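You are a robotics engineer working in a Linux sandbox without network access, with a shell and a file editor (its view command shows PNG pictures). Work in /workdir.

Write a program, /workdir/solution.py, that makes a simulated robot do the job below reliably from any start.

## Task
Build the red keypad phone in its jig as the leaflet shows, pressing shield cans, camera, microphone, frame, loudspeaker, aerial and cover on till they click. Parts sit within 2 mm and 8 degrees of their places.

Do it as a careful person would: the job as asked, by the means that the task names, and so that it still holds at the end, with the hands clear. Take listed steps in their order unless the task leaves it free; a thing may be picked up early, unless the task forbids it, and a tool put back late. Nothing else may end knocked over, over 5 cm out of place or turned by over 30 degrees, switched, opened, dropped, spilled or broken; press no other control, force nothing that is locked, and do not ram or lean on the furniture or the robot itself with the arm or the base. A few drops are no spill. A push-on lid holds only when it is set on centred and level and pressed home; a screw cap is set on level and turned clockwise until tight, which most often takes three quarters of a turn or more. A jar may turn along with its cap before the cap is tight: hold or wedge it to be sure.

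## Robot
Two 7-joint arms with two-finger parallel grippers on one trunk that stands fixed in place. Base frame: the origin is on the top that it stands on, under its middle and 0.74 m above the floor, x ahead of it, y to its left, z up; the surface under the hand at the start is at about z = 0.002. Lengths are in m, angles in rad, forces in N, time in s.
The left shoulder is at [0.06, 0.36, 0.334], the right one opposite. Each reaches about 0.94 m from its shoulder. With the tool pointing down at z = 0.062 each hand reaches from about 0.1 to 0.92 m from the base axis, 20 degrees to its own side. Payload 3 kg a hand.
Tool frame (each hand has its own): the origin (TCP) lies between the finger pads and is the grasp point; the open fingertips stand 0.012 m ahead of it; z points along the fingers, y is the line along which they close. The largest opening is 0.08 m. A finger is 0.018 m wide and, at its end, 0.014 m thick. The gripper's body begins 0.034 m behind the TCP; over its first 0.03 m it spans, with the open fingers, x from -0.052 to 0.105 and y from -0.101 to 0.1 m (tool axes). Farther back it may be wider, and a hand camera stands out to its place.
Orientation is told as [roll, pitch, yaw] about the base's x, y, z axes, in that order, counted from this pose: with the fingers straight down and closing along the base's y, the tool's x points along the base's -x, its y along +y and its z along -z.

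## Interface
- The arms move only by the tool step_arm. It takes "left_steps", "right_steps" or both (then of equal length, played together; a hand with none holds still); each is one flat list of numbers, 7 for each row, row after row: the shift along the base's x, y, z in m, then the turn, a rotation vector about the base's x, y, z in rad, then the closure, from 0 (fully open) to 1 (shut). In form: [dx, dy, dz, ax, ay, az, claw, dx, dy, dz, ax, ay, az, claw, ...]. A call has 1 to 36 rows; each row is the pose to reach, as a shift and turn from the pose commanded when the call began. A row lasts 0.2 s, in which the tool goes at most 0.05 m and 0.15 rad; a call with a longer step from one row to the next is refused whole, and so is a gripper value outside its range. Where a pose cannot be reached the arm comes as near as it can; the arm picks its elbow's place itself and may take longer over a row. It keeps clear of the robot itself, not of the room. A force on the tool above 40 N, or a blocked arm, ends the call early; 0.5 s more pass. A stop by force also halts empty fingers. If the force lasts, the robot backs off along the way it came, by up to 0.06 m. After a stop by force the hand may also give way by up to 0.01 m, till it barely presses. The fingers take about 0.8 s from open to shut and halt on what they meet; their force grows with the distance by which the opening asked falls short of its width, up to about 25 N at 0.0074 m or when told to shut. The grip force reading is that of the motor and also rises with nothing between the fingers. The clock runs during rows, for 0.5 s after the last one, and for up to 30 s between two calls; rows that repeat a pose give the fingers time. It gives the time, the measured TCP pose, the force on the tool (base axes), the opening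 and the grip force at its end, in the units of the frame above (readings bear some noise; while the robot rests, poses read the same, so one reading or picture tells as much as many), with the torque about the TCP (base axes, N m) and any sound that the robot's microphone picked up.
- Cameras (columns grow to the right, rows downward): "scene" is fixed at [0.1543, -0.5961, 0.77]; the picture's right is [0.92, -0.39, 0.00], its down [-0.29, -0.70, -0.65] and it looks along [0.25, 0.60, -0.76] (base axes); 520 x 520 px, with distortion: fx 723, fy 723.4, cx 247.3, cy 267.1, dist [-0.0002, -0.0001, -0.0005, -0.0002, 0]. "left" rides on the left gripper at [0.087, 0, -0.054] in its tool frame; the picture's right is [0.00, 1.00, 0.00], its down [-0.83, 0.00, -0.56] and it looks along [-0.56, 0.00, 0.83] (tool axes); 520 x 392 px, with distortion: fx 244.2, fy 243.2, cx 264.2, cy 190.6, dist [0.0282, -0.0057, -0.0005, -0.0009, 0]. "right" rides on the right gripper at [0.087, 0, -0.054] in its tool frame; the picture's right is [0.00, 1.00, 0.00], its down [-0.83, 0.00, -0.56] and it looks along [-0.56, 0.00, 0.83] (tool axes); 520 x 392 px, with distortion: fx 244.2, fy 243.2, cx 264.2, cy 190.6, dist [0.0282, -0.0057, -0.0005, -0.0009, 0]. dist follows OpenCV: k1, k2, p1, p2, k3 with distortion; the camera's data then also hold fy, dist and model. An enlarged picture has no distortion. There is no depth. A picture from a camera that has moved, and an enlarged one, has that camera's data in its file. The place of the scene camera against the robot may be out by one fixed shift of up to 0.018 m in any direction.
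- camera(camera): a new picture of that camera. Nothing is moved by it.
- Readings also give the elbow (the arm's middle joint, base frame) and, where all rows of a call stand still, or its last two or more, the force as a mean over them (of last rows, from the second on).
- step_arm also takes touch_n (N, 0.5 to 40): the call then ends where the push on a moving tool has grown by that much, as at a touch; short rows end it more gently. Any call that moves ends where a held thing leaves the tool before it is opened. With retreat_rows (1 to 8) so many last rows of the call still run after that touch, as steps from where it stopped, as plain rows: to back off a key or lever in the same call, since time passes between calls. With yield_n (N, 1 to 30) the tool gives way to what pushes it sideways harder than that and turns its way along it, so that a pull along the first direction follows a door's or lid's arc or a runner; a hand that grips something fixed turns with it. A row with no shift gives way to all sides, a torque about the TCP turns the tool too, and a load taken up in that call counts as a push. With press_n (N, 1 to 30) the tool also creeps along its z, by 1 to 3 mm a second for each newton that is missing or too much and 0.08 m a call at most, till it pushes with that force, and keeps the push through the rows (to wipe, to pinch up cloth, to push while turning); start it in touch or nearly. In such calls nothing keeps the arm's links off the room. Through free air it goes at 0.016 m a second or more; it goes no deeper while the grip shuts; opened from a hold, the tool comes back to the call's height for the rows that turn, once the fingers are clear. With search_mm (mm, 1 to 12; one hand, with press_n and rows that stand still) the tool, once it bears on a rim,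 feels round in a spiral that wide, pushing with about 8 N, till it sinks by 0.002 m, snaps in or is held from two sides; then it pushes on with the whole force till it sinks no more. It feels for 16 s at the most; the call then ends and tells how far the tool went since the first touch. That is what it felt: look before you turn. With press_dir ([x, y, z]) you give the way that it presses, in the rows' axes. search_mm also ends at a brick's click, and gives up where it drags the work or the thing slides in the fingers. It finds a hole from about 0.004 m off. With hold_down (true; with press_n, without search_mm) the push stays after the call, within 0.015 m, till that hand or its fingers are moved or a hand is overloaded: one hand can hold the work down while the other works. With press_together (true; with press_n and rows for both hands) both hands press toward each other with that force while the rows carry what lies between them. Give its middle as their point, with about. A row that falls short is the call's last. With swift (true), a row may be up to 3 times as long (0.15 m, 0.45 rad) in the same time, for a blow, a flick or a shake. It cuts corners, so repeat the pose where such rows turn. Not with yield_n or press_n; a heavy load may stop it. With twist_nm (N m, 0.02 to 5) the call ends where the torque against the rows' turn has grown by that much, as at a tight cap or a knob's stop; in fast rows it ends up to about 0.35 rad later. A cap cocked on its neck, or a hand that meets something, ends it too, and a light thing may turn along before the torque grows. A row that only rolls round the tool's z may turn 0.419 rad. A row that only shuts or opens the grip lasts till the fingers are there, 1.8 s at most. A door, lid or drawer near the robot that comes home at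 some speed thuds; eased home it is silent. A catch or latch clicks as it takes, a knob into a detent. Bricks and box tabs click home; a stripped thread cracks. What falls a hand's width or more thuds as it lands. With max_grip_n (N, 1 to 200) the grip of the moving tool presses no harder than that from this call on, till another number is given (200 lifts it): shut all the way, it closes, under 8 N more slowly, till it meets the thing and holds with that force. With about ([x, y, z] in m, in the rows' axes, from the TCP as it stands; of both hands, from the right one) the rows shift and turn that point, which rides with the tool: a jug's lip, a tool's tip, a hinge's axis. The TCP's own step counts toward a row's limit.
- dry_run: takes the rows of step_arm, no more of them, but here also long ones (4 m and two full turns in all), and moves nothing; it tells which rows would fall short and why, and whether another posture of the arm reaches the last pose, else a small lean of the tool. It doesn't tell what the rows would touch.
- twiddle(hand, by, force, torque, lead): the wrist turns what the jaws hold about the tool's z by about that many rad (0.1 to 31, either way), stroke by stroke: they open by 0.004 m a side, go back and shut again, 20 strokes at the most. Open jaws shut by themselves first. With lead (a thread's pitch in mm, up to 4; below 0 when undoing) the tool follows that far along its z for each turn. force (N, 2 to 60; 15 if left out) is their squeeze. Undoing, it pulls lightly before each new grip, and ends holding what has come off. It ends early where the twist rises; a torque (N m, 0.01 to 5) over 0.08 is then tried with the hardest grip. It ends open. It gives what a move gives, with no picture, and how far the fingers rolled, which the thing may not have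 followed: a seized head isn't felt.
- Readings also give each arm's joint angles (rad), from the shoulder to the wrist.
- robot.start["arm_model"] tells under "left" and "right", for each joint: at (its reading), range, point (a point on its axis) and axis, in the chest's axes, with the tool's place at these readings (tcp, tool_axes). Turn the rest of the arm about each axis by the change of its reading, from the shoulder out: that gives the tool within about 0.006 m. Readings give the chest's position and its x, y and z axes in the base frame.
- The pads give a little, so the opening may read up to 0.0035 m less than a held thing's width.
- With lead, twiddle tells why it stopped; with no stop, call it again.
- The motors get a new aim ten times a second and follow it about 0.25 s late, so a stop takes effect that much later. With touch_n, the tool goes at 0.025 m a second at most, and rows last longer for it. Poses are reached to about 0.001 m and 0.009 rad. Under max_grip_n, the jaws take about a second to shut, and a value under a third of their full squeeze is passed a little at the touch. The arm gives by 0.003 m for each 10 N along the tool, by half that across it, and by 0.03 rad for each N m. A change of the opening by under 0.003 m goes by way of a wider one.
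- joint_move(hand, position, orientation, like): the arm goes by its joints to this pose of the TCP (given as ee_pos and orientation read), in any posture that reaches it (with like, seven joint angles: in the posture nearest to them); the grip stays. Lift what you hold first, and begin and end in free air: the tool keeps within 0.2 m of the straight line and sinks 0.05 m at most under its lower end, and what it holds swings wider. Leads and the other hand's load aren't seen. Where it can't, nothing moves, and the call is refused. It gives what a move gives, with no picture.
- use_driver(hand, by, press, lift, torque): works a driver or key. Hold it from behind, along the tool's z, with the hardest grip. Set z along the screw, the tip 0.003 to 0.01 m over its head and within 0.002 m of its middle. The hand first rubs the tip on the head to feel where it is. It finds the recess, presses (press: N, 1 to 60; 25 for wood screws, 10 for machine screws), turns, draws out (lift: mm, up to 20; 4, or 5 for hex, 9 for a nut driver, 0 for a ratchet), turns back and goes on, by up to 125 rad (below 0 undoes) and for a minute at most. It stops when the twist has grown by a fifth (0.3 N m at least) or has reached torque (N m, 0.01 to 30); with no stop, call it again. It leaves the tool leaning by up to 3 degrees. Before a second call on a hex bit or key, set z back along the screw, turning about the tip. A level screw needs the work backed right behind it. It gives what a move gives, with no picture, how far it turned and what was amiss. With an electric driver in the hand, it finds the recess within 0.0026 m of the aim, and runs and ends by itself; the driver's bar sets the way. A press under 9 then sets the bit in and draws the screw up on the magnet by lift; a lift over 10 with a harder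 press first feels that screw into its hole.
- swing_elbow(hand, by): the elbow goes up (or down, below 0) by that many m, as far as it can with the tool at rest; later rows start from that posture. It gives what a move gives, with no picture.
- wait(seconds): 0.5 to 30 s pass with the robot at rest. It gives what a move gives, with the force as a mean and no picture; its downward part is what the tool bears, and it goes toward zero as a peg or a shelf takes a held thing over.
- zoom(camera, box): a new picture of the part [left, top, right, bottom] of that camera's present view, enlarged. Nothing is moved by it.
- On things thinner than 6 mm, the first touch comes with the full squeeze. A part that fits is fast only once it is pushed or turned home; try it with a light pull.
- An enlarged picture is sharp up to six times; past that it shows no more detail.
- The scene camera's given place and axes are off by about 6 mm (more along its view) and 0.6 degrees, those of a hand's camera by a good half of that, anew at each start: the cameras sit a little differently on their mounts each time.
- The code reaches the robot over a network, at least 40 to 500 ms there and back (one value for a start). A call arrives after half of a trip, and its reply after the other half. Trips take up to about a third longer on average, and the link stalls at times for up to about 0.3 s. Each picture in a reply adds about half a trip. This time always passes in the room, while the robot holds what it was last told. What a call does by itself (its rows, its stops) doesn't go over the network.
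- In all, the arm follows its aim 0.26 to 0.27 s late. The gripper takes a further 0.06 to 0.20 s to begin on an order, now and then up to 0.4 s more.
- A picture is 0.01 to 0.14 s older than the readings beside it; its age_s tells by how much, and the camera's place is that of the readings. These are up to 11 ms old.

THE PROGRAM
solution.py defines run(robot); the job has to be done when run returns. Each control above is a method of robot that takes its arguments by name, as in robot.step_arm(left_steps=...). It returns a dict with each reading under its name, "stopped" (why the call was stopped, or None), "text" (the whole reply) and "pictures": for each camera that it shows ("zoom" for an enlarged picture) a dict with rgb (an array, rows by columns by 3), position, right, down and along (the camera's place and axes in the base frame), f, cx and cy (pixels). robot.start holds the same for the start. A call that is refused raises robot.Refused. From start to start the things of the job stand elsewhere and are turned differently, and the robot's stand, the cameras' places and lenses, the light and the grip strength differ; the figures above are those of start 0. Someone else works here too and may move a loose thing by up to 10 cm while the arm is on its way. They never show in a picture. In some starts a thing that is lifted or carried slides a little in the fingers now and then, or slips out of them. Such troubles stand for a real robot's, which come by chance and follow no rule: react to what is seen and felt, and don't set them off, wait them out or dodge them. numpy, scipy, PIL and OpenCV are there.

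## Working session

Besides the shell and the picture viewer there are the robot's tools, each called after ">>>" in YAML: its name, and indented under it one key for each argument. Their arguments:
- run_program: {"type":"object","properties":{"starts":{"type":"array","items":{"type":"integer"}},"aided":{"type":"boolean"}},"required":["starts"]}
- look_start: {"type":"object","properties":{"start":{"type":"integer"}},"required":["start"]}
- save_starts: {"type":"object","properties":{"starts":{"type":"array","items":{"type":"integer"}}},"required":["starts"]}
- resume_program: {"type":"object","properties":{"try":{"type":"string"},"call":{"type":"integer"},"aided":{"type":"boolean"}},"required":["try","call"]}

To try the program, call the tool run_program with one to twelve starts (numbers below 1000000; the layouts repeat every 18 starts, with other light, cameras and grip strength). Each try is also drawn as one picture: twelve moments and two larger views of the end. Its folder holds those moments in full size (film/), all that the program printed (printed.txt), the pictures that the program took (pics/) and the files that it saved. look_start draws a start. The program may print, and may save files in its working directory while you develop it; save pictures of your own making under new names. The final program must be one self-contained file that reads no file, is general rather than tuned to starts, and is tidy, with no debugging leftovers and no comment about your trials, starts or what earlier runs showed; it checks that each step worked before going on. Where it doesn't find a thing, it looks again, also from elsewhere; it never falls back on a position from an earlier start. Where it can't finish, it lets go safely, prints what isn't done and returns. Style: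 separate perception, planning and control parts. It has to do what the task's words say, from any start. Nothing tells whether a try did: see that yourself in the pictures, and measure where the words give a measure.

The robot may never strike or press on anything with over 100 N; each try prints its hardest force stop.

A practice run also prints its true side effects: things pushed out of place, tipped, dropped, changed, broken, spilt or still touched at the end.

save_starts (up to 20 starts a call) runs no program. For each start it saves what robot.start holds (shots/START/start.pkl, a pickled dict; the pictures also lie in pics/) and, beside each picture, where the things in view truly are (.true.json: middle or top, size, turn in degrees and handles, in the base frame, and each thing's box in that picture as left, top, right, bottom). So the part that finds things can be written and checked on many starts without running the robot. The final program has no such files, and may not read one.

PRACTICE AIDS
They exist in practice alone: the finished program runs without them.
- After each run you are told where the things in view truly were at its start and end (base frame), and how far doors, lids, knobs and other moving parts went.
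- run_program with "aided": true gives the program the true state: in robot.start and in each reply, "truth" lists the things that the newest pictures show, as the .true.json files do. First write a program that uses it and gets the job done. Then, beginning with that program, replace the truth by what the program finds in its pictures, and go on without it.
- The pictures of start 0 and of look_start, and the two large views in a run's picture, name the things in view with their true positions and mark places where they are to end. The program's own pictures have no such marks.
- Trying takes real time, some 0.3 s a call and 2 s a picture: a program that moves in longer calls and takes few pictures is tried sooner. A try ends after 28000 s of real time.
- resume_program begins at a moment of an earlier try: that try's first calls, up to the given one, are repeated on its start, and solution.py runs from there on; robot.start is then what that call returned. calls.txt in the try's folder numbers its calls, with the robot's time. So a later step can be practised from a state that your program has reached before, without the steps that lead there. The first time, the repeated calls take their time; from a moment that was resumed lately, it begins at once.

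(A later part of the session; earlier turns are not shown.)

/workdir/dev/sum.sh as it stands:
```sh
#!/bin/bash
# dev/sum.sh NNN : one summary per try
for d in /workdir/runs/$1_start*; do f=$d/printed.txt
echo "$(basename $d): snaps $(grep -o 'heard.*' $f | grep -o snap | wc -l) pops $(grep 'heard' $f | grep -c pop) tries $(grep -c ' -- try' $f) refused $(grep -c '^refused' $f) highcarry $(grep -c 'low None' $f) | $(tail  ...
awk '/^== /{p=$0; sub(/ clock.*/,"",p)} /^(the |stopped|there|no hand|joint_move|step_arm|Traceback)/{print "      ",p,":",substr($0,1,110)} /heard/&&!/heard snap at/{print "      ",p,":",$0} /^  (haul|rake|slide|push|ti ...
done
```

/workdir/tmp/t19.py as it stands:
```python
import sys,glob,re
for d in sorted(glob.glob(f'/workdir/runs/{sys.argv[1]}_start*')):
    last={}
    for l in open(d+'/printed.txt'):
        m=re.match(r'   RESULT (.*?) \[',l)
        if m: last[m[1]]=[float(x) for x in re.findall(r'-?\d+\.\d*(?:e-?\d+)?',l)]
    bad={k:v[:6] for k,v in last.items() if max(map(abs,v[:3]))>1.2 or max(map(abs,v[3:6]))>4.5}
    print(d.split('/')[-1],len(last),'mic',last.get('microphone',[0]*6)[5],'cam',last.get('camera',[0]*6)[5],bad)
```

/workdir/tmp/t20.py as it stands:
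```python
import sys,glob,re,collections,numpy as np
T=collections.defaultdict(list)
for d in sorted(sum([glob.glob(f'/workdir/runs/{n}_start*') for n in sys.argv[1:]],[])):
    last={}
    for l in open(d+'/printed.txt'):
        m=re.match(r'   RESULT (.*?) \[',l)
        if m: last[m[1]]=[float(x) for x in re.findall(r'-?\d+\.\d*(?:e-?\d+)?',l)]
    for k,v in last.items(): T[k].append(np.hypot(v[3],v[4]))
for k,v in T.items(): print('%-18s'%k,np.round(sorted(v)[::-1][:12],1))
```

>>> run_program:
  starts: [44,46,47,49,50,51]
  aided: true

```text
start 44: the program ran to its end; ended at 980 s after 1020 calls; force stops 0; side effects: none; picture: runs/064_start44/film.png
truly, at the start (base frame, m): front shell middle [0.418, 0.218, 0.006], turned -159.0 degrees; keypad middle [0.249, 0.145, 0.015], turned -77.0 degrees; display middle [0.235, 0.223, 0.015], turned -84.0 degrees; earpiece middle [0.322, -0.087, 0.015], turned -89.0 degrees; circuit board middle [0.221, 0.304, 0.015], turned -78.0 degrees; vibration motor middle [0.277, -0.179, 0.015], turned -89.0 degrees; earphone jack middle [0.277, -0.223, 0.016], turned -89.0 degrees; torch module middle [0.228, -0.085, 0.016], turned -89.0 degrees; sim card middle [0.229, -0.211, 0.013], turned -89.0 degrees; phone battery middle [0.429, -0.207, 0.006], turned -78.0 degrees; large shield can middle [0.189, 0.149, 0.007], turned -142.0 degrees; small shield can middle [0.323, -0.18, 0.012], turned -89.0 degrees; phone camera middle [0.323, -0.222, 0.016], turned -89.0 degrees; microphone middle [0.276, -0.083, 0.014], turned -89.0 degrees; inner frame middle [0.446, -0.096, 0.005], turned 7.0 degrees; round loudspeaker middle [0.277, -0.129, 0.016], turned -89.0 degrees
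truly, at the end (base frame, m): front shell middle [0.315, 0.02, 0.016], turned -90.0 degrees; back cover middle [0.315, 0.02, 0.025], turned -90.0 degrees; microscope head middle [0.315, -0.735, 0.054], turned -6.0 degrees; gooseneck light middle [0.275, -0.453, 0.048], turned -90.0 degrees; microscope base middle [0.345, -0.595, 0.019], turned -90.0 degrees; pillar middle [0.395, -0.445, 0.086], turned -90.0 degrees; gooseneck light middle [0.335, -0.453, 0.048], turned -90.0 degrees
0.02 0.02] [-1.89 -0.36  0.21] sup 0.76 w 6.40
   release at [0.   0.   0.68] F 0.4
   host inner frame 0.09 0.33 16.10 yaw 0.1 tilt 0.0
   host front shell 0.26 0.37 10.00 yaw -0.1 tilt 0.0 sup 0.81 vis 0.10
   RESULT earphone jack [-0.39  0.23 -0.03] [ 1.1   0.02 -0.4 ] misfit 0.45 0.10 sup 0.77 like 0.97 marks 0.52 | true [368  36  25] yaw -90.0 tilt 0
== battery clock 864.8
 -- try battery true [ 429 -207    6] yaw -78.0 tilt 0 call 908 real 954
  plan battery 427.88 -207.73 2.00 yaw -78.5 tilt 0.0 direct ('left', 0, 'cost 0.3 open 45 turn 0', '0.00 0.00 15.60 yaw 90.0 tilt 0.0')
   steep 0.59 -1.34 1.65 -0.00 yaw -0.4 tilt 0.0
   found guise 0 429.32 -206.22 1.96 yaw -78.7 tilt 0.6 sup 0.82 like 0.96 | true [ 429 -207    6] yaw -78.0 tilt 0
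  plan battery 429.24 -206.30 2.00 yaw -78.6 tilt 0.0 direct ('left', 0, 'cost 0.3 open 45 turn 0', '0.00 0.00 15.60 yaw 90.0 tilt 0.0')
   before grip [-0.2  -0.05  0.01] sup 0.85 F -0.1
   held [-0.19  0.93 -0.45] [ 0.66 -0.12 -0.22] sup 0.84 w 39.30
    low 1 floor 49
   held [ 0.11 -0.31  0.27] [-0.05  0.08  0.07] sup 0.86 w 39.30
   release at [0. 0. 0.] F 0.5
   host inner frame 0.16 -0.49 16.10 yaw 0.0 tilt 0.0
   host front shell 0.11 0.57 10.00 yaw -0.3 tilt 0.0 sup 0.83 vis 0.15
   RESULT battery [-0.28  0.71  0.1 ] [-0.26  0.85  0.26] misfit 0.84 0.52 sup 0.79 like 0.95 marks 0.92 | true [295  20  26] yaw -90.0 tilt 0
== back cover clock 896.7
 -- try back cover None call 947 real 982
  plan back cover 488.38 -322.80 2.00 yaw -85.7 tilt 0.0 direct ('left', 0, 'cost 6.3 open 80 turn 0', '-10.50 0.00 16.30 yaw -90.0 tilt 0.0')
   steep 0.77 -0.41 0.00 -0.00 yaw 0.1 tilt 0.0
   found guise 0 488.32 -322.45 1.69 yaw -85.5 tilt 0.3 sup 0.90 like 1.00 | None
  plan back cover 488.18 -322.33 2.00 yaw -85.5 tilt 0.0 direct ('left', 0, 'cost 6.2 open 80 turn 0', '-10.50 0.00 16.30 yaw -90.0 tilt 0.0')
   before grip [-0.18  0.1  -0.23] sup 0.86 F 0.8
   held [ 0.17  0.18 -0.67] [-0.18  0.12 -0.07] sup 0.86 w 53.70
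    low None floor 50
    low 2 floor 50
   held [-0.11 -0.26 -0.25] [-0.09  0.47  0.09] sup 0.85 w 53.70
   release at [0. 0. 0.] F 0.2
   RESULT back cover [-0.72 -0.61  0.44] [0.01 1.17 0.11] misfit 0.93 1.00 sup 0.90 like 0.96 marks 0.92 | None
    press z 32.00 F 1.4
    press z 31.90 F 1.7
      heard snap at call 1010 step_arm
    press z 31.00 F 2.3
   RESULT back cover [-0.44 -0.49 -0.75] [ 0.17 -0.02  0.46] misfit 0.95 -0.55 sup 0.85 like 0.98 marks 0.92 | None
The phone is built.
clock 980.5

start 46: the program ran to its end; ended at 1278 s after 922 calls; force stops 0; side effects: none; picture: runs/064_start46/film.png
truly, at the start (base frame, m): front shell middle [0.547, 0.325, 0.006], turned 146.0 degrees; keypad middle [0.248, 0.14, 0.015], turned -80.0 degrees; display middle [0.238, 0.219, 0.015], turned -87.0 degrees; circuit board middle [0.228, 0.301, 0.015], turned -81.0 degrees; phone battery middle [0.151, -0.042, 0.004], turned -91.0 degrees; large shield can middle [0.134, -0.115, 0.001], turned 41.0 degrees; inner frame middle [0.396, 0.127, 0.005], turned -156.0 degrees; round loudspeaker middle [0.321, -0.167, 0.016], turned -87.0 degrees; aerial middle [0.274, -0.187, 0.015], turned -87.0 degrees; back cover middle [0.457, -0.059, 0.008], turned -4.0 degrees; leaflet middle [0.615, -0.019, 0.135], turned -90.0 degrees; ribbed parts mat middle [0.238, 0.219, 0.008], turned -83.0 degrees; pillar middle [0.395, -0.445, 0.086], turned -90.0 degrees; eyecup middle [0.485, -0.43, 0.012], turned -90.0 degrees; clamp knob middle [0.365, -0.35, 0.014], turned -90.0 degrees; small parts mat middle [0.322, -0.191, 0.008], turned -87.0 degrees
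truly, at the end (base frame, m): front shell middle [0.315, 0.02, 0.016], turned -90.0 degrees; inner frame middle [0.315, 0.02, 0.022], turned -90.0 degrees; back cover middle [0.315, 0.02, 0.025], turned -90.0 degrees; microscope head middle [0.315, -0.735, 0.054], turned -6.0 degrees; gooseneck light middle [0.275, -0.454, 0.048], turned -90.0 degrees; microscope base middle [0.345, -0.595, 0.019], turned -90.0 degrees; pillar middle [0.395, -0.445, 0.086], turned -90.0 degrees; gooseneck light middle [0.335, -0.454, 0.048], turned -90.0 degrees
 0.06 16.10 yaw -0.0 tilt 0.0
   host front shell -0.02 -0.64 10.00 yaw 0.4 tilt 0.0 sup 0.83 vis 0.09
   RESULT earphone jack [-0.35  0.06  0.11] [ 1.46  0.21 -0.  ] misfit 0.34 0.29 sup 0.67 like 0.96 marks 0.43 | true [367  36  25] yaw -90.0 tilt 0
== battery clock 1158.3
 -- try battery true [151 -42   4] yaw -91.0 tilt 0 call 838 real 1063
  plan battery 151.67 -41.27 2.00 yaw -91.7 tilt 0.0 direct ('left', 0, 'cost 6.4 open 45 turn 0', '0.00 0.00 15.60 yaw -90.0 tilt 0.0')
   steep 0.59 0.45 0.14 -0.00 yaw 0.5 tilt 0.0
   found guise 0 151.35 -41.64 0.38 yaw -91.1 tilt 0.6 sup 0.84 like 0.95 | true [151 -42   4] yaw -91.0 tilt 0
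  plan battery 150.71 -41.53 -0.00 yaw -91.1 tilt 0.0 direct ('left', 0, 'cost 6.8 open 45 turn 0', '0.00 0.00 15.60 yaw -90.0 tilt 0.0')
   before grip [ 0.25  0.02 -0.13] sup 0.81 F -0.9
   held [-0.34 -0.35 -0.07] [-0.08 -0.08 -0.16] sup 0.76 w 39.10
    low 3 floor 49
   held [-0.05  0.79  0.7 ] [ 0.11 -0.05 -0.01] sup 0.79 w 39.10
   release at [-0.  -0.   0.1] F 0.3
   host inner frame -0.04 -0.07 16.10 yaw -0.1 tilt 0.0
   host front shell -0.05 -0.11 10.00 yaw -0.3 tilt 0.0 sup 0.89 vis 0.12
   RESULT battery [-0.16  0.6   0.61] [ 0.39  0.18 -0.15] misfit 0.64 0.85 sup 0.88 like 0.95 marks 0.91 | true [297  20  26] yaw -90.0 tilt 0
== back cover clock 1212.2
 -- try back cover true [457 -59   8] yaw -4.0 tilt 0 call 877 real 1105
  plan back cover 457.02 -59.76 2.00 yaw -4.3 tilt 0.0 direct ('left', 0, 'cost 3.8 open 80 turn 0', '-10.50 0.00 16.30 yaw -90.0 tilt 0.0')
   steep 0.82 0.34 0.44 0.00 yaw -0.1 tilt 0.0
   found guise 0 457.37 -59.27 2.28 yaw -4.4 tilt 0.3 sup 0.94 like 0.99 | true [457 -59   8] yaw -4.0 tilt 0
  plan back cover 457.37 -59.54 2.00 yaw -4.4 tilt 0.0 direct ('left', 0, 'cost 3.8 open 80 turn 0', '-10.50 0.00 16.30 yaw -90.0 tilt 0.0')
   before grip [-0.05 -0.18  0.14] sup 0.93 F -0.6
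   held [ 0.29 -0.71 -0.16] [-0.13 -0.13 -0.07] sup 0.86 w 53.00
    low 1 floor 50
   held [-0.07 -0.29 -0.27] [-0.17  0.24  0.01] sup 0.84 w 53.00
   release at [-0. -0.  0.] F -0.5
   RESULT back cover [-0.44 -0.07  0.54] [-0.18  0.69 -0.06] misfit 0.41 1.05 sup 0.89 like 0.95 marks 0.93 | true [315  20  27] yaw -90.0 tilt 0
    press z 32.20 F 1.0
    press z 32.00 F 3.4
      heard snap at call 914 step_arm
    press z 30.90 F 3.2
   RESULT back cover [-0.54  0.16  0.1 ] [-0.32  0.19  0.19] misfit 0.67 0.52 sup 0.86 like 0.98 marks 0.94 | true [315  20  25] yaw -90.0 tilt 0
The phone is built.
clock 1277.5

start 47: the program ran to its end; ended at 1128 s after 1057 calls; force stops 0; side effects: none; picture: runs/064_start47/film.png
truly, at the start (base frame, m): front shell middle [0.484, 0.356, 0.006], turned -133.0 degrees; keypad middle [0.239, 0.184, 0.015], turned -103.0 degrees; display middle [0.261, 0.261, 0.015], turned -110.0 degrees; earpiece middle [0.318, -0.105, 0.015], turned -112.0 degrees; circuit board middle [0.283, 0.339, 0.015], turned -104.0 degrees; vibration motor middle [0.24, -0.172, 0.015], turned -112.0 degrees; earphone jack middle [0.224, -0.213, 0.016], turned -112.0 degrees; torch module middle [0.232, -0.067, 0.016], turned -112.0 degrees; sim card middle [0.184, -0.184, 0.013], turned -112.0 degrees; phone battery middle [0.416, -0.224, 0.006], turned 123.0 degrees; large shield can middle [0.356, 0.06, 0.013], turned 72.0 degrees; small shield can middle [0.282, -0.192, 0.012], turned -112.0 degrees; phone camera middle [0.266, -0.23, 0.016], turned -112.0 degrees; inner frame middle [0.427, 0.101, 0.005], turned 8.0 degrees; round loudspeaker middle [0.259, -0.126, 0.016], turned -112.0 degrees; aerial middle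 [0.208, -0.124, 0.015], turned -112.0 degrees
truly, at the end (base frame, m): front shell middle [0.315, 0.02, 0.016], turned -90.0 degrees; inner frame middle [0.315, 0.02, 0.022], turned -90.0 degrees; back cover middle [0.315, 0.02, 0.025], turned -90.0 degrees; microscope head middle [0.315, -0.735, 0.054], turned -6.0 degrees; gooseneck light middle [0.275, -0.453, 0.048], turned -90.0 degrees; microscope base middle [0.345, -0.595, 0.019], turned -90.0 degrees; pillar middle [0.395, -0.445, 0.086], turned -90.0 degrees; gooseneck light middle [0.335, -0.453, 0.048], turned -90.0 degrees

   steep 0.00 -2.10 0.87 0.00 yaw -4.6 tilt 0.0
  plan battery 453.78 -263.90 2.00 yaw 116.5 tilt 0.0 direct ('right', 0, 'cost 1.6 open 45 turn 0', '0.00 0.00 15.60 yaw -90.0 tilt 0.0')
   steep 0.67 -0.28 -0.11 -0.00 yaw -0.0 tilt 0.0
   found guise 0 454.08 -264.00 2.20 yaw 116.3 tilt 0.7 sup 0.84 like 0.96 | true [ 454 -264    6] yaw 116.0 tilt 0
  plan battery 454.33 -264.22 2.00 yaw 116.5 tilt 0.0 direct ('right', 0, 'cost 1.6 open 45 turn 0', '0.00 0.00 15.60 yaw -90.0 tilt 0.0')
   before grip [ 0.81 -0.62  0.02] sup 0.82 F 0.0
   held [-0.62 -0.47 -0.19] [-0.07 -0.16  0.24] sup 0.83 w 39.40
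    low 1 floor 48
   held [0.02 0.76 0.64] [ 0.14  0.19 -0.29] sup 0.80 w 39.40
   release at [-0.    0.    0.36] F 1.1
   host inner frame -0.22 -0.39 16.10 yaw 0.0 tilt 0.0
   host front shell -0.21 -0.53 10.00 yaw -0.1 tilt 0.0 sup 0.89 vis 0.12
   RESULT battery [0.15 0.3  2.67] [-1.74 -1.15  0.5 ] misfit 0.55 3.89 sup 0.72 like 0.91 marks 0.64 | true [296  21  26] yaw -90.0 tilt 0
    touch z 29.10 F 1.8
    drag z 29.10 F 3.6
== battery clock 1067.5
 -- try battery true [296  21  26] yaw -90.0 tilt 0 call 1000 real 1119
   host inner frame -0.29 -0.22 16.10 yaw 0.1 tilt 0.0
   host front shell -0.32 0.04 10.00 yaw 0.0 tilt 0.0 sup 0.80 vis 0.22
   RESULT battery [-0.33  0.04  0.37] [ 0.49 -0.26 -0.07] misfit 0.37 0.69 sup 0.82 like 0.95 marks 0.92 | true [296  21  26] yaw -90.0 tilt 0
== back cover clock 1073.0
 -- try back cover None call 1008 real 1125
  plan back cover 444.65 -62.07 2.00 yaw -14.2 tilt 0.0 direct ('right', 0, 'cost 0.6 open 59 turn 0', '0.00 0.00 16.30 yaw 90.0 tilt 0.0')
   steep 0.84 -0.12 0.00 -0.00 yaw -0.2 tilt 0.0
   found guise 0 444.72 -62.05 2.05 yaw -14.4 tilt 0.5 sup 0.90 like 0.99 | None
  plan back cover 444.82 -61.99 2.00 yaw -14.3 tilt 0.0 direct ('right', 0, 'cost 0.6 open 59 turn 0', '0.00 0.00 16.30 yaw 90.0 tilt 0.0')
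   before grip [-0.25  0.51  0.06] sup 0.83 F -0.2
   held [ 0.32  0.4  -0.39] [ 0.41 -0.11 -0.04] sup 0.80 w 53.60
    low 1 floor 50
   held [-0.02 -0.08 -0.04] [-0.08  0.07  0.04] sup 0.79 w 53.60
   release at [-0.  0.  0.] F 0.5
   RESULT back cover [ 0.08 -0.34  0.61] [ 0.29  0.   -0.11] misfit 0.45 0.94 sup 0.87 like 0.98 marks 0.86 | None
    press z 32.20 F 0.5
    press z 32.00 F 3.3
      heard snap at call 1046 step_arm
    press z 30.80 F 3.4
   RESULT back cover [-0.09 -0.48 -0.13] [ 0.14  0.1  -0.16] misfit 0.60 0.07 sup 0.86 like 0.97 marks 0.92 | None
The phone is built.
clock 1127.5

start 49: the program ran to its end; ended at 1169 s after 1004 calls; force stops 0; side effects: none; picture: runs/064_start49/film.png
truly, at the start (base frame, m): front shell middle [0.489, 0.365, 0.006], turned 156.0 degrees; keypad middle [0.203, 0.137, 0.015], turned -120.0 degrees; display middle [0.246, 0.205, 0.015], turned -127.0 degrees; earpiece middle [0.35, -0.109, 0.015], turned -91.0 degrees; circuit board middle [0.29, 0.274, 0.015], turned -121.0 degrees; vibration motor middle [0.302, -0.2, 0.015], turned -91.0 degrees; earphone jack middle [0.301, -0.244, 0.016], turned -91.0 degrees; torch module middle [0.257, -0.105, 0.016], turned -91.0 degrees; sim card middle [0.253, -0.231, 0.013], turned -91.0 degrees; phone battery middle [0.118, -0.194, 0.004], turned 137.0 degrees; large shield can middle [0.482, -0.211, 0.003], turned 73.0 degrees; small shield can middle [0.348, -0.203, 0.012], turned -91.0 degrees; phone camera middle [0.347, -0.245, 0.016], turned -91.0 degrees; inner frame middle [0.454, 0.171, 0.005], turned -156.0 degrees; round loudspeaker middle [0.303, -0.15, 0.016], turned -91.0 degrees; aerial middle [0.255, -0.167, 0.015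], turned -91.0 degrees
truly, at the end (base frame, m): front shell middle [0.315, 0.02, 0.016], turned -90.0 degrees; inner frame middle [0.315, 0.02, 0.022], turned -90.0 degrees; back cover middle [0.315, 0.02, 0.025], turned -90.0 degrees; microscope head middle [0.315, -0.735, 0.054], turned -6.0 degrees; gooseneck light middle [0.275, -0.453, 0.048], turned -90.0 degrees; microscope base middle [0.345, -0.595, 0.019], turned -90.0 degrees; pillar middle [0.395, -0.445, 0.086], turned -90.0 degrees; gooseneck light middle [0.335, -0.453, 0.048], turned -90.0 degrees
 [ 0.06 -0.01 -0.1 ] sup 0.77 w 39.30
    low 8 floor 50
   held [ 1.1  -1.22 -1.24] [-0.23 -0.26 -1.8 ] sup 0.45 w 39.30
   release at [-0.  0.  0.] F 1.2
   host inner frame -0.46 -0.23 16.10 yaw 0.0 tilt 0.0
   host front shell -0.35 -0.06 10.00 yaw -0.2 tilt 0.0 sup 0.77 vis 0.17
   RESULT battery [-0.15  0.19  0.36] [0.34 0.03 0.18] misfit 0.28 0.53 sup 0.83 like 0.93 marks 0.76 | true [296  21  26] yaw -90.0 tilt 0
== back cover clock 1077.9
 -- try back cover None call 927 real 1098
  plan back cover 480.37 -76.56 2.00 yaw -1.2 tilt 0.0 direct ('left', 0, 'cost 2.0 open 59 turn 0', '0.00 0.00 16.30 yaw -90.0 tilt 0.0')
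   steep 0.71 0.42 -0.04 0.00 yaw -0.1 tilt 0.0
   found guise 0 480.69 -76.40 2.39 yaw -1.2 tilt 0.8 sup 0.91 like 0.99 | None
  plan back cover 480.65 -76.93 2.00 yaw -1.2 tilt 0.0 direct ('left', 0, 'cost 2.1 open 59 turn 0', '0.00 0.00 16.30 yaw -90.0 tilt 0.0')
   before grip [ 0.34 -0.22  0.04] sup 0.88 F 2.5
   held [-0.31  0.6  -0.58] [0.43 0.15 0.19] sup 0.83 w 53.60
    low 1 floor 50
      stopped stopped (left hand): the held thing left the tool; the commanded pose is now the measured one at call 945 joint_move
stopped (left hand): the held thing left the tool; the commanded pose is now the measured one
== back cover clock 1102.8
 -- try back cover None call 947 real 1118
  plan back cover 385.88 -31.14 2.00 yaw -51.8 tilt 0.0 aside None
   steep 0.38 12.74 4.30 0.00 yaw -169.7 tilt 0.0
    guise 0 0.41 sup 0.82 like 0.99 marks 0.80 corner 1.00 E 0.68 cred 1.0 395.84 -37.16 8.78 yaw -42.6 tilt 9.8 
    guise 1 0.48 sup 0.66 like 0.94 marks 0.35 corner 0.87 E 0.32 cred 0.8 396.74 -37.27 3.95 yaw 137.8 tilt 2.8 
   found guise 0 395.84 -37.16 8.78 yaw -42.6 tilt 9.8 sup 0.82 like 0.99 | None
  plan back cover 395.84 -37.16 8.78 yaw -42.6 tilt 9.8 direct ('left', 0, 'cost 1.8 open 59 turn 0', '0.00 -15.00 16.30 yaw 90.0 tilt 0.0')
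   before grip [ 0.47  0.7  -0.28] sup 0.72 F -0.2
   held [-0.07  0.61 -0.72] [ 0.32 -0.14  0.05] sup 0.72 w 54.00
    low 1 floor 57
   held [ 0.05 -0.2  -0.13] [ 0.07 -0.05 -0.09] sup 0.69 w 53.90
   release at [ 0. -0.  0.] F -0.3
   RESULT back cover [-0.51 -0.31  0.6 ] [ 0.31 -0.03  0.35] misfit 0.82 0.97 sup 0.80 like 0.99 marks 0.75 | None
    press z 32.20 F 2.2
    press z 32.00 F 2.5
      heard snap at call 996 step_arm
    press z 30.90 F 4.1
   RESULT back cover [-0.24 -0.4  -0.34] [0.07 0.1  0.34] misfit 0.67 -0.21 sup 0.84 like 0.96 marks 0.91 | None
The phone is built.
clock 1168.9

start 50: the program ran to its end; ended at 1278 s after 984 calls; force stops 0; side effects: none; picture: runs/064_start50/film.png
truly, at the start (base frame, m): front shell middle [0.492, 0.318, 0.006], turned -97.0 degrees; keypad middle [0.29, 0.162, 0.015], turned -58.0 degrees; display middle [0.251, 0.232, 0.015], turned -65.0 degrees; earpiece middle [0.292, -0.099, 0.015], turned -64.0 degrees; circuit board middle [0.211, 0.303, 0.015], turned -59.0 degrees; vibration motor middle [0.291, -0.201, 0.015], turned -64.0 degrees; earphone jack middle [0.311, -0.241, 0.016], turned -64.0 degrees; torch module middle [0.207, -0.138, 0.016], turned -64.0 degrees; sim card middle [0.262, -0.251, 0.013], turned -64.0 degrees; phone battery middle [0.464, -0.271, 0.006], turned 19.0 degrees; large shield can middle [0.254, -0.11, 0.011], turned 7.0 degrees; small shield can middle [0.334, -0.183, 0.012], turned -64.0 degrees; phone camera middle [0.352, -0.221, 0.016], turned -64.0 degrees; microphone middle [0.25, -0.113, 0.015], turned -65.0 degrees; inner frame middle [0.473, 0.177, 0.005], turned 151.0 degrees; round loudspeaker middle [0.269, -0.156, 0.016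], turned -64.0 degrees
truly, at the end (base frame, m): front shell middle [0.315, 0.02, 0.016], turned -90.0 degrees; inner frame middle [0.315, 0.02, 0.022], turned -90.0 degrees; back cover middle [0.315, 0.02, 0.025], turned -90.0 degrees; pillar middle [0.395, -0.445, 0.086], turned -90.0 degrees; gooseneck light middle [0.335, -0.454, 0.048], turned -90.0 degrees; gooseneck light middle [0.275, -0.454, 0.048], turned -90.0 degrees; microscope base middle [0.345, -0.595, 0.019], turned -90.0 degrees; peg rack middle [0.335, -0.445, 0.013], turned -90.0 degrees; microscope head middle [0.315, -0.735, 0.054], turned -6.0 degrees; eyecup middle [0.485, -0.505, 0.012], turned -90.0 degrees; clamp knob middle [0.365, -0.35, 0.014], turned -90.0 degrees
held [-0.03  0.02 -0.02] [-0.16  0.11 -0.01] sup 0.66 w 6.10
   release at [0.   0.   0.25] F 0.2
   host inner frame -0.45 0.22 16.10 yaw -0.3 tilt 0.0
   host front shell -0.29 -0.00 10.00 yaw -0.3 tilt 0.0 sup 0.80 vis 0.09
   RESULT earphone jack [ 0.07 -0.31  0.49] [1.39 0.26 0.01] misfit 0.38 0.66 sup 0.81 like 0.99 marks 0.62 | true [368  35  25] yaw -90.0 tilt 0
== battery clock 1156.1
 -- try battery true [ 464 -271    6] yaw 19.0 tilt 0 call 889 real 1115
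  plan battery 463.97 -271.30 2.00 yaw 18.2 tilt 0.0 direct ('left', 0, 'cost 0.7 open 45 turn 0', '0.00 0.00 15.60 yaw -90.0 tilt 0.0')
   steep 0.59 0.21 0.17 -0.00 yaw 0.1 tilt 0.0
   found guise 0 464.00 -271.00 2.76 yaw 18.3 tilt 1.0 sup 0.79 like 0.96 | true [ 464 -271    6] yaw 19.0 tilt 0
  plan battery 464.26 -271.79 2.00 yaw 18.5 tilt 0.0 direct ('left', 0, 'cost 0.7 open 45 turn 0', '0.00 0.00 15.60 yaw -90.0 tilt 0.0')
   before grip [ 0.19 -0.34 -0.09] sup 0.80 F 0.2
   held [-0.17 -0.37 -0.16] [-0.02 -0.14 -0.12] sup 0.80 w 39.70
    low 2 floor 48
   held [-0.09  0.23  0.53] [-0.81 -0.01  0.13] sup 0.75 w 39.70
   release at [-0.   -0.    0.19] F 2.1
   host inner frame -0.01 -0.16 16.10 yaw -0.2 tilt 0.0
   host front shell -0.03 0.21 10.00 yaw -0.1 tilt 0.0 sup 0.88 vis 0.12
   RESULT battery [ 0.05 -0.27  0.45] [ 0.29  0.13 -0.01] misfit 0.29 0.64 sup 0.75 like 0.95 marks 0.63 | true [296  20  26] yaw -90.0 tilt 0
== back cover clock 1211.7
 -- try back cover None call 935 real 1164
  plan back cover 432.33 -123.31 2.00 yaw 178.7 tilt 0.0 direct ('left', 0, 'cost 0.3 open 59 turn 0', '0.00 0.00 16.30 yaw 90.0 tilt 0.0')
   steep 0.72 0.16 -0.28 0.00 yaw -0.1 tilt 0.0
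   found guise 0 432.15 -123.05 2.15 yaw 178.6 tilt 0.7 sup 0.88 like 0.98 | None
  plan back cover 432.21 -123.22 2.00 yaw 178.6 tilt 0.0 direct ('left', 0, 'cost 0.3 open 59 turn 0', '0.00 0.00 16.30 yaw 90.0 tilt 0.0')
   before grip [ 0.09  0.22 -0.26] sup 0.76 F 0.1
   held [-0.14  0.12 -0.03] [ 0.08 -1.12 -0.39] sup 0.72 w 53.60
    low 1 floor 50
   held [ 0.01  0.01 -0.23] [0.25 0.73 0.2 ] sup 0.76 w 53.60
   release at [-0.  0.  0.] F 0.5
   RESULT back cover [-0.35 -0.49  0.58] [ 0.27 -0.06 -0.  ] misfit 0.63 0.91 sup 0.86 like 0.99 marks 0.80 | None
    press z 32.20 F -0.7
    press z 31.90 F 2.3
      heard snap at call 976 step_arm
    press z 31.00 F 3.3
   RESULT back cover [-0.24 -0.58 -0.09] [-0.19  0.26 -0.11] misfit 0.67 0.24 sup 0.83 like 0.95 marks 0.91 | None
The phone is built.
clock 1278.2

start 51: the program ran to its end; ended at 1093 s after 1081 calls; force stops 0; side effects: none; picture: runs/064_start51/film.png
truly, at the start (base frame, m): front shell middle [0.477, 0.355, 0.006], turned -90.0 degrees; keypad middle [0.276, 0.206, 0.015], turned -69.0 degrees; display middle [0.251, 0.282, 0.015], turned -76.0 degrees; earpiece middle [0.342, -0.071, 0.015], turned -85.0 degrees; circuit board middle [0.225, 0.36, 0.015], turned -70.0 degrees; vibration motor middle [0.303, -0.167, 0.015], turned -85.0 degrees; earphone jack middle [0.307, -0.21, 0.016], turned -85.0 degrees; torch module middle [0.248, -0.077, 0.016], turned -85.0 degrees; sim card middle [0.258, -0.202, 0.013], turned -85.0 degrees; phone battery middle [0.117, -0.06, 0.004], turned 140.0 degrees; large shield can middle [0.395, -0.013, 0.01], turned -9.0 degrees; small shield can middle [0.349, -0.165, 0.012], turned -85.0 degrees; phone camera middle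 [0.353, -0.207, 0.016], turned -85.0 degrees; inner frame middle [0.408, 0.21, 0.005], turned -5.0 degrees; round loudspeaker middle [0.299, -0.117, 0.016], turned -85.0 degrees; aerial middle [0.253, -0.139, 0.015], turned -85.0 degrees
truly, at the end (base frame, m): front shell middle [0.315, 0.07, 0.016], turned -90.0 degrees; back cover middle [0.315, 0.07, 0.025], turned -90.0 degrees; microscope head middle [0.315, -0.685, 0.054], turned -6.0 degrees; microscope base middle [0.345, -0.545, 0.019], turned -90.0 degrees
ow 1 floor 48
   held [-0.01 -0.03 -0.01] [-0.14  0.37  0.22] sup 0.86 w 6.50
   release at [-0.   -0.    0.36] F -0.2
   host inner frame -0.03 0.22 16.10 yaw 0.3 tilt 0.0
   host front shell 0.10 -0.21 10.00 yaw 0.3 tilt 0.0 sup 0.80 vis 0.17
   RESULT earphone jack [0.26 0.16 0.23] [0.77 0.85 0.39] misfit 0.35 0.36 sup 0.71 like 1.00 marks 0.65 | true [368  86  25] yaw -90.0 tilt 0
== battery clock 990.7
 -- try battery true [117 -60   4] yaw 140.0 tilt 0 call 978 real 1023
  plan battery 116.79 -60.83 2.00 yaw 140.5 tilt 0.0 direct ('left', 1, 'cost 18.0 open 60 turn 0', '2.96 0.00 17.09 yaw 0.0 tilt 17.2')
   steep 0.45 0.70 -1.88 -0.00 yaw 0.1 tilt 0.0
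   found guise 0 118.05 -60.28 1.17 yaw 140.3 tilt 1.5 sup 0.67 like 0.92 | true [117 -60   4] yaw 140.0 tilt 0
  plan battery 118.05 -60.28 1.17 yaw 140.3 tilt 1.5 direct ('left', 1, 'cost 18.7 open 60 turn 0', '2.96 0.00 17.09 yaw 0.0 tilt 17.2')
   before grip [ 0.3   0.23 -0.01] sup 0.72 F -0.3
   held [ 0.51 -0.24 -0.17] [ 0.55 -0.54  0.43] sup 0.74 w 54.20
    low 3 floor 51
   held [ 0.01 -0.03  0.03] [-0.37 -0.14 -0.36] sup 0.76 w 54.20
   release at [0.   0.   2.55] F -0.7
   host inner frame 0.56 0.33 16.10 yaw 0.1 tilt 0.0
   host front shell 0.55 0.62 10.00 yaw -0.0 tilt 0.0 sup 0.78 vis 0.23
   RESULT battery [0.37 0.38 0.33] [0.17 0.41 0.32] misfit 0.63 0.55 sup 0.69 like 0.92 marks 0.72 | true [296  70  26] yaw -90.0 tilt 0
== back cover clock 1030.5
 -- try back cover None call 1020 real 1057
  plan back cover 430.76 -11.55 2.00 yaw 3.9 tilt 0.0 direct ('left', 0, 'cost 1.7 open 59 turn 0', '0.00 0.00 16.30 yaw -90.0 tilt 0.0')
   steep 0.68 0.63 -0.16 0.00 yaw -0.1 tilt 0.0
   found guise 0 431.46 -11.44 1.94 yaw 3.8 tilt 0.3 sup 0.88 like 0.99 | None
  plan back cover 431.49 -11.44 2.00 yaw 3.8 tilt 0.0 direct ('left', 0, 'cost 1.7 open 59 turn 0', '0.00 0.00 16.30 yaw -90.0 tilt 0.0')
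   before grip [-0.06 -0.25  0.08] sup 0.88 F -0.2
   held [ 0.5  -0.16 -0.01] [-0.02 -0.04  0.  ] sup 0.83 w 53.70
    low 1 floor 50
   held [-0.33 -0.45 -0.42] [-0.16  0.48 -0.16] sup 0.79 w 53.70
   release at [ 0. -0.  0.] F 0.7
   RESULT back cover [-0.36 -0.42  0.4 ] [ 0.41  1.72 -0.28] misfit 0.67 1.63 sup 0.87 like 0.97 marks 0.87 | None
    press z 32.30 F -0.5
    press z 32.10 F 1.5
      heard snap at call 1073 step_arm
    press z 31.10 F 1.1
   RESULT back cover [-0.06 -0.19 -0.42] [-0.07  0.25 -0.36] misfit 0.40 -0.22 sup 0.81 like 0.97 marks 0.90 | None
The phone is built.
clock 1093.2
```

```bash
cd /workdir; dev/sum.sh 064; python tmp/t19.py 064; python tmp/t20.py 064
```

```text
064_start44: snaps 8 pops 0 tries 18 refused 2 highcarry 3 | The phone is built. clock 980.5 
064_start46: snaps 8 pops 0 tries 18 refused 0 highcarry 2 | The phone is built. clock 1277.5 
064_start47: snaps 8 pops 0 tries 21 refused 2 highcarry 3 | The phone is built. clock 1127.5 
064_start49: snaps 8 pops 0 tries 23 refused 0 highcarry 1 | The phone is built. clock 1168.9 
      1        == display : stopped (right hand): the held thing left the tool; the commanded pose is now the measured one
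      1        == SIM card : stopped (left hand): the held thing left the tool; the commanded pose is now the measured one
      1        == back cover : stopped (left hand): the held thing left the tool; the commanded pose is now the measured one
064_start50: snaps 8 pops 0 tries 20 refused 0 highcarry 1 | The phone is built. clock 1278.2 
064_start51: snaps 8 pops 0 tries 21 refused 0 highcarry 0 | The phone is built. clock 1093.2 
      1        == inner frame : stopped (left hand): the held thing left the tool; the commanded pose is now the measured one
      1        == inner frame : the inner frame has not gone into its place
064_start44 18 mic 0.46 cam 0.27 {}
064_start46 18 mic 0.36 cam 0.59 {}
064_start47 18 mic 0.75 cam 1.83 {}
064_start49 18 mic 2.41 cam -0.81 {}
064_start50 18 mic 0.19 cam 0.48 {}
064_start51 18 mic -1.11 cam 0.56 {}
front shell        [0.3 0.2 0.2 0.2 0.2 0. ]
earpiece           [0.7 0.6 0.5 0.5 0.2 0.2]
display            [0.6 0.4 0.3 0.3 0.3 0.3]
keypad             [0.5 0.3 0.3 0.2 0.2 0.1]
circuit board      [0.5 0.2 0.2 0.2 0.2 0.1]
small shield can   [0.7 0.6 0.5 0.4 0.4 0.4]
large shield can   [0.8 0.6 0.5 0.4 0.3 0.1]
microphone         [3.5 3.2 2.7 2.5 2.3 1.9]
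camera             [2.3 2.1 2.1 2.  2.  1.2]
inner frame        [0.5 0.3 0.3 0.2 0.2 0.2]
aerial             [0.9 0.6 0.3 0.3 0.3 0.2]
vibration motor    [0.7 0.4 0.4 0.3 0.2 0.2]
loudspeaker        [0.8 0.7 0.7 0.6 0.3 0.1]
SIM card           [0.7 0.6 0.3 0.2 0.2 0.1]
torch              [0.8 0.8 0.7 0.5 0.3 0.2]
earphone jack      [1.5 1.4 1.2 1.1 1.1 0.7]
battery            [0.9 0.6 0.4 0.4 0.3 0.3]
back cover         [0.4 0.3 0.3 0.2 0.2 0.1]
```

```bash
cd /workdir; ls; wc -l src/*.py; cat dev/build.sh; cat dev/devlog.py; cat dev/devrun.py
```

```text
__pycache__
dev
pics
runs
shots
solution.py
src
start0
surveys
tmp
   101 src/a_base.py
   290 src/b_models.py
   126 src/b_parts.py
   285 src/c_see.py
   191 src/d_find.py
   308 src/d_survey.py
    95 src/e_kin.py
   286 src/f_plan.py
   446 src/f_task.py
   302 src/g_hand.py
   503 src/h_job.py
  2933 total
#!/bin/bash
# dev/build.sh [extra.py] : src + dev helpers + extras -> solution.py.  R=runs/NNN_startK/state_CALL.pk dev/build.sh resumes from that checkpoint
cd /workdir; cat src/[a-z]_*.py dev/devlog.py dev/devrun.py "$@" > solution.py
if [ -n "$R" ]; then echo "RESUME = '/workdir/$R'" >> solution.py; fi
python -m py_compile solution.py; python -m pyflakes solution.py 2>/dev/null | grep -v redefinition | head


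import pickle, time
np.set_printoptions(suppress=True,linewidth=170,precision=2)
D=np.radians
def desc(T): return '%.2f %.2f %.2f yaw %.1f tilt %.1f'%(*T[:3,3],np.degrees(yaw_of(T)),np.degrees(tilt_of(T)))
def log(*a,**k): print(*a,**k)
_kept=[0]
def keep(name,views,**data):
    if not views: return
    _kept[0]+=1
    vs=[dict(jpg=cv2.imencode('.jpg',np.uint8(np.clip(np.exp(v.image)-19.5,0,255)),[1,97])[1],f=v.focal,cx=v.centre[0],cy=v.centre[1],tool=v.tool,opening=v.opening,mount=v.eye.mount,gain=v.eye.focal_gain) for v in views]
    pickle.dump(dict(views=vs,**data),open('%03d_%s.pkl'%(_kept[0],name.replace(' ','_')),'wb'))

# ---- dev only: checkpoints and resuming ----
import copy, zlib
RESUME = None
_calls = [0]
_call = Link.call
def _counted(self, control, **a):
    r = _call(self, control, **a); _calls[0] += 1
    if r.get('heard'): log('      heard', r['heard'], 'at call', _calls[0], control)
    if r.get('stopped'): log('      stopped', r['stopped'], 'at call', _calls[0], control)
    for t in r.get('truth') or []: TRUTH[t['name']] = t
    return r
TRUTH = {}
_TN = {'torch': 'torch module', 'SIM card': 'sim card', 'battery': 'phone battery', 'camera': 'phone camera', 'loudspeaker': 'round loudspeaker'}
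def truth_of(part):
    t = TRUTH.get(_TN.get(part.name, part.name))
    return t and 'true %s yaw %s tilt %s' % (np.round(np.array(t['centre']) * 1000).astype(int), t['yaw'], t['tilt'])
Link.call = _counted
_install = Builder.install
def _save(b):
    things = [b.bench.jig, *b.bench.trays, *b.bench.parts]
    g = b.bench.ground
    st = dict(calls=_calls[0], start={k: v for k, v in b.start.items() if k != 'pictures'}, sounds=b.link.sounds,
              reply={k: v for k, v in b.link.reply.items() if k != 'pictures'},
              things={t.name: {k: v for k, v in vars(t).items() if k in ('pose', 'leads', 'fitted', 'failed_grasps', 'placed', 'clicked', 'presses', 'doubts', 'nudges', 'misses', 'hauled', 'shaken', 'tries', 'handled')} for t in things},
              guise={t.name: [g is t.model for g in t.guises].index(True) for t in b.bench.parts},
              stands=[([t.name for t in b.bench.parts if any(g is m for g in t.guises)][0], T) for m, T in b.bench.stands],
              ground=(g.blue, g.green, g.blue_mat, g.green_mat), room=(b.room.far_wall, b.room.left_wall, b.room.heights.astype('f4')),
              hands=[dict(eye=vars(h.eye), other=h.planner.other, asked_opening=h.asked_opening, reluctance=h.reluctance, unfit=h in b.arms.unfit) for h in b.arms.hands])
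    open('state_%04d.pk' % _calls[0], 'wb').write(zlib.compress(pickle.dumps(st), 1))
def _saving(self, part):
    _save(self); log(' -- try', part.name, truth_of(part), 'call', _calls[0], 'real %.0f' % (time.time() - _t0))
    return _install(self, part)
Builder.install = _saving
_init = Builder.__init__
def _keeping(self, robot):
    _init(self, robot); self.start = robot.start
Builder.__init__ = _keeping
_t0 = time.time()
def restore(path, robot=None):
    st = pickle.loads(zlib.decompress(open(path, 'rb').read()))
    class R: start = dict(st['start'], pictures={'scene': {'position': [.1543, -.5961, .77]}})
    b = Builder(R); b.link.robot = robot; b.link.reply = st['reply']; b.link.sounds = set() if isinstance(st['sounds'], list) else st['sounds']; _calls[0] = st['calls']
    things = {t.name: t for t in [b.bench.jig, *b.bench.trays, *b.bench.parts]}
    for n, d in st['things'].items(): vars(things[n]).update(d)
    for p in b.bench.parts:
        if isinstance(p.misses, int): p.misses = []; p.handled = p.tries > 1
    for n, i in st.get('guise', {}).items(): things[n].model = things[n].guises[i]
    b.bench.stands = [(things[n].guises[0], T) for n, T in st['stands']]
    g = b.bench.ground = Ground([]) if False else Ground.__new__(Ground)
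    g.points = np.dstack([np.moveaxis(np.indices(g.SHAPE), 0, -1) * g.CELL + g.CORNER, np.full(g.SHAPE, MAT_TOP)])
    g.blue, g.green, g.blue_mat, g.green_mat = st['ground']; b.room.furnish(*st['room'])
    for h, d in zip(b.arms.hands, st['hands']):
        vars(h.eye).update(d['eye']); h.planner.other = d['other']; h.asked_opening = d['asked_opening']; h.reluctance = d['reluctance']
        if d['unfit']: b.arms.unfit.append(h)
    b.arms.choose_parking(b.bench.jig.pose[:2, 3]); b.arms.working = min(b.arms.hands, key=lambda h: h.reluctance)
    for p in b.bench.parts: p.clicked, p.placed = p.clicked or p.fitted, p.placed or p.fitted
    return b
_run = run
def run(robot):
    if not RESUME: return _run(robot)
    b = restore(RESUME, robot); b.build(); b.finish()
```

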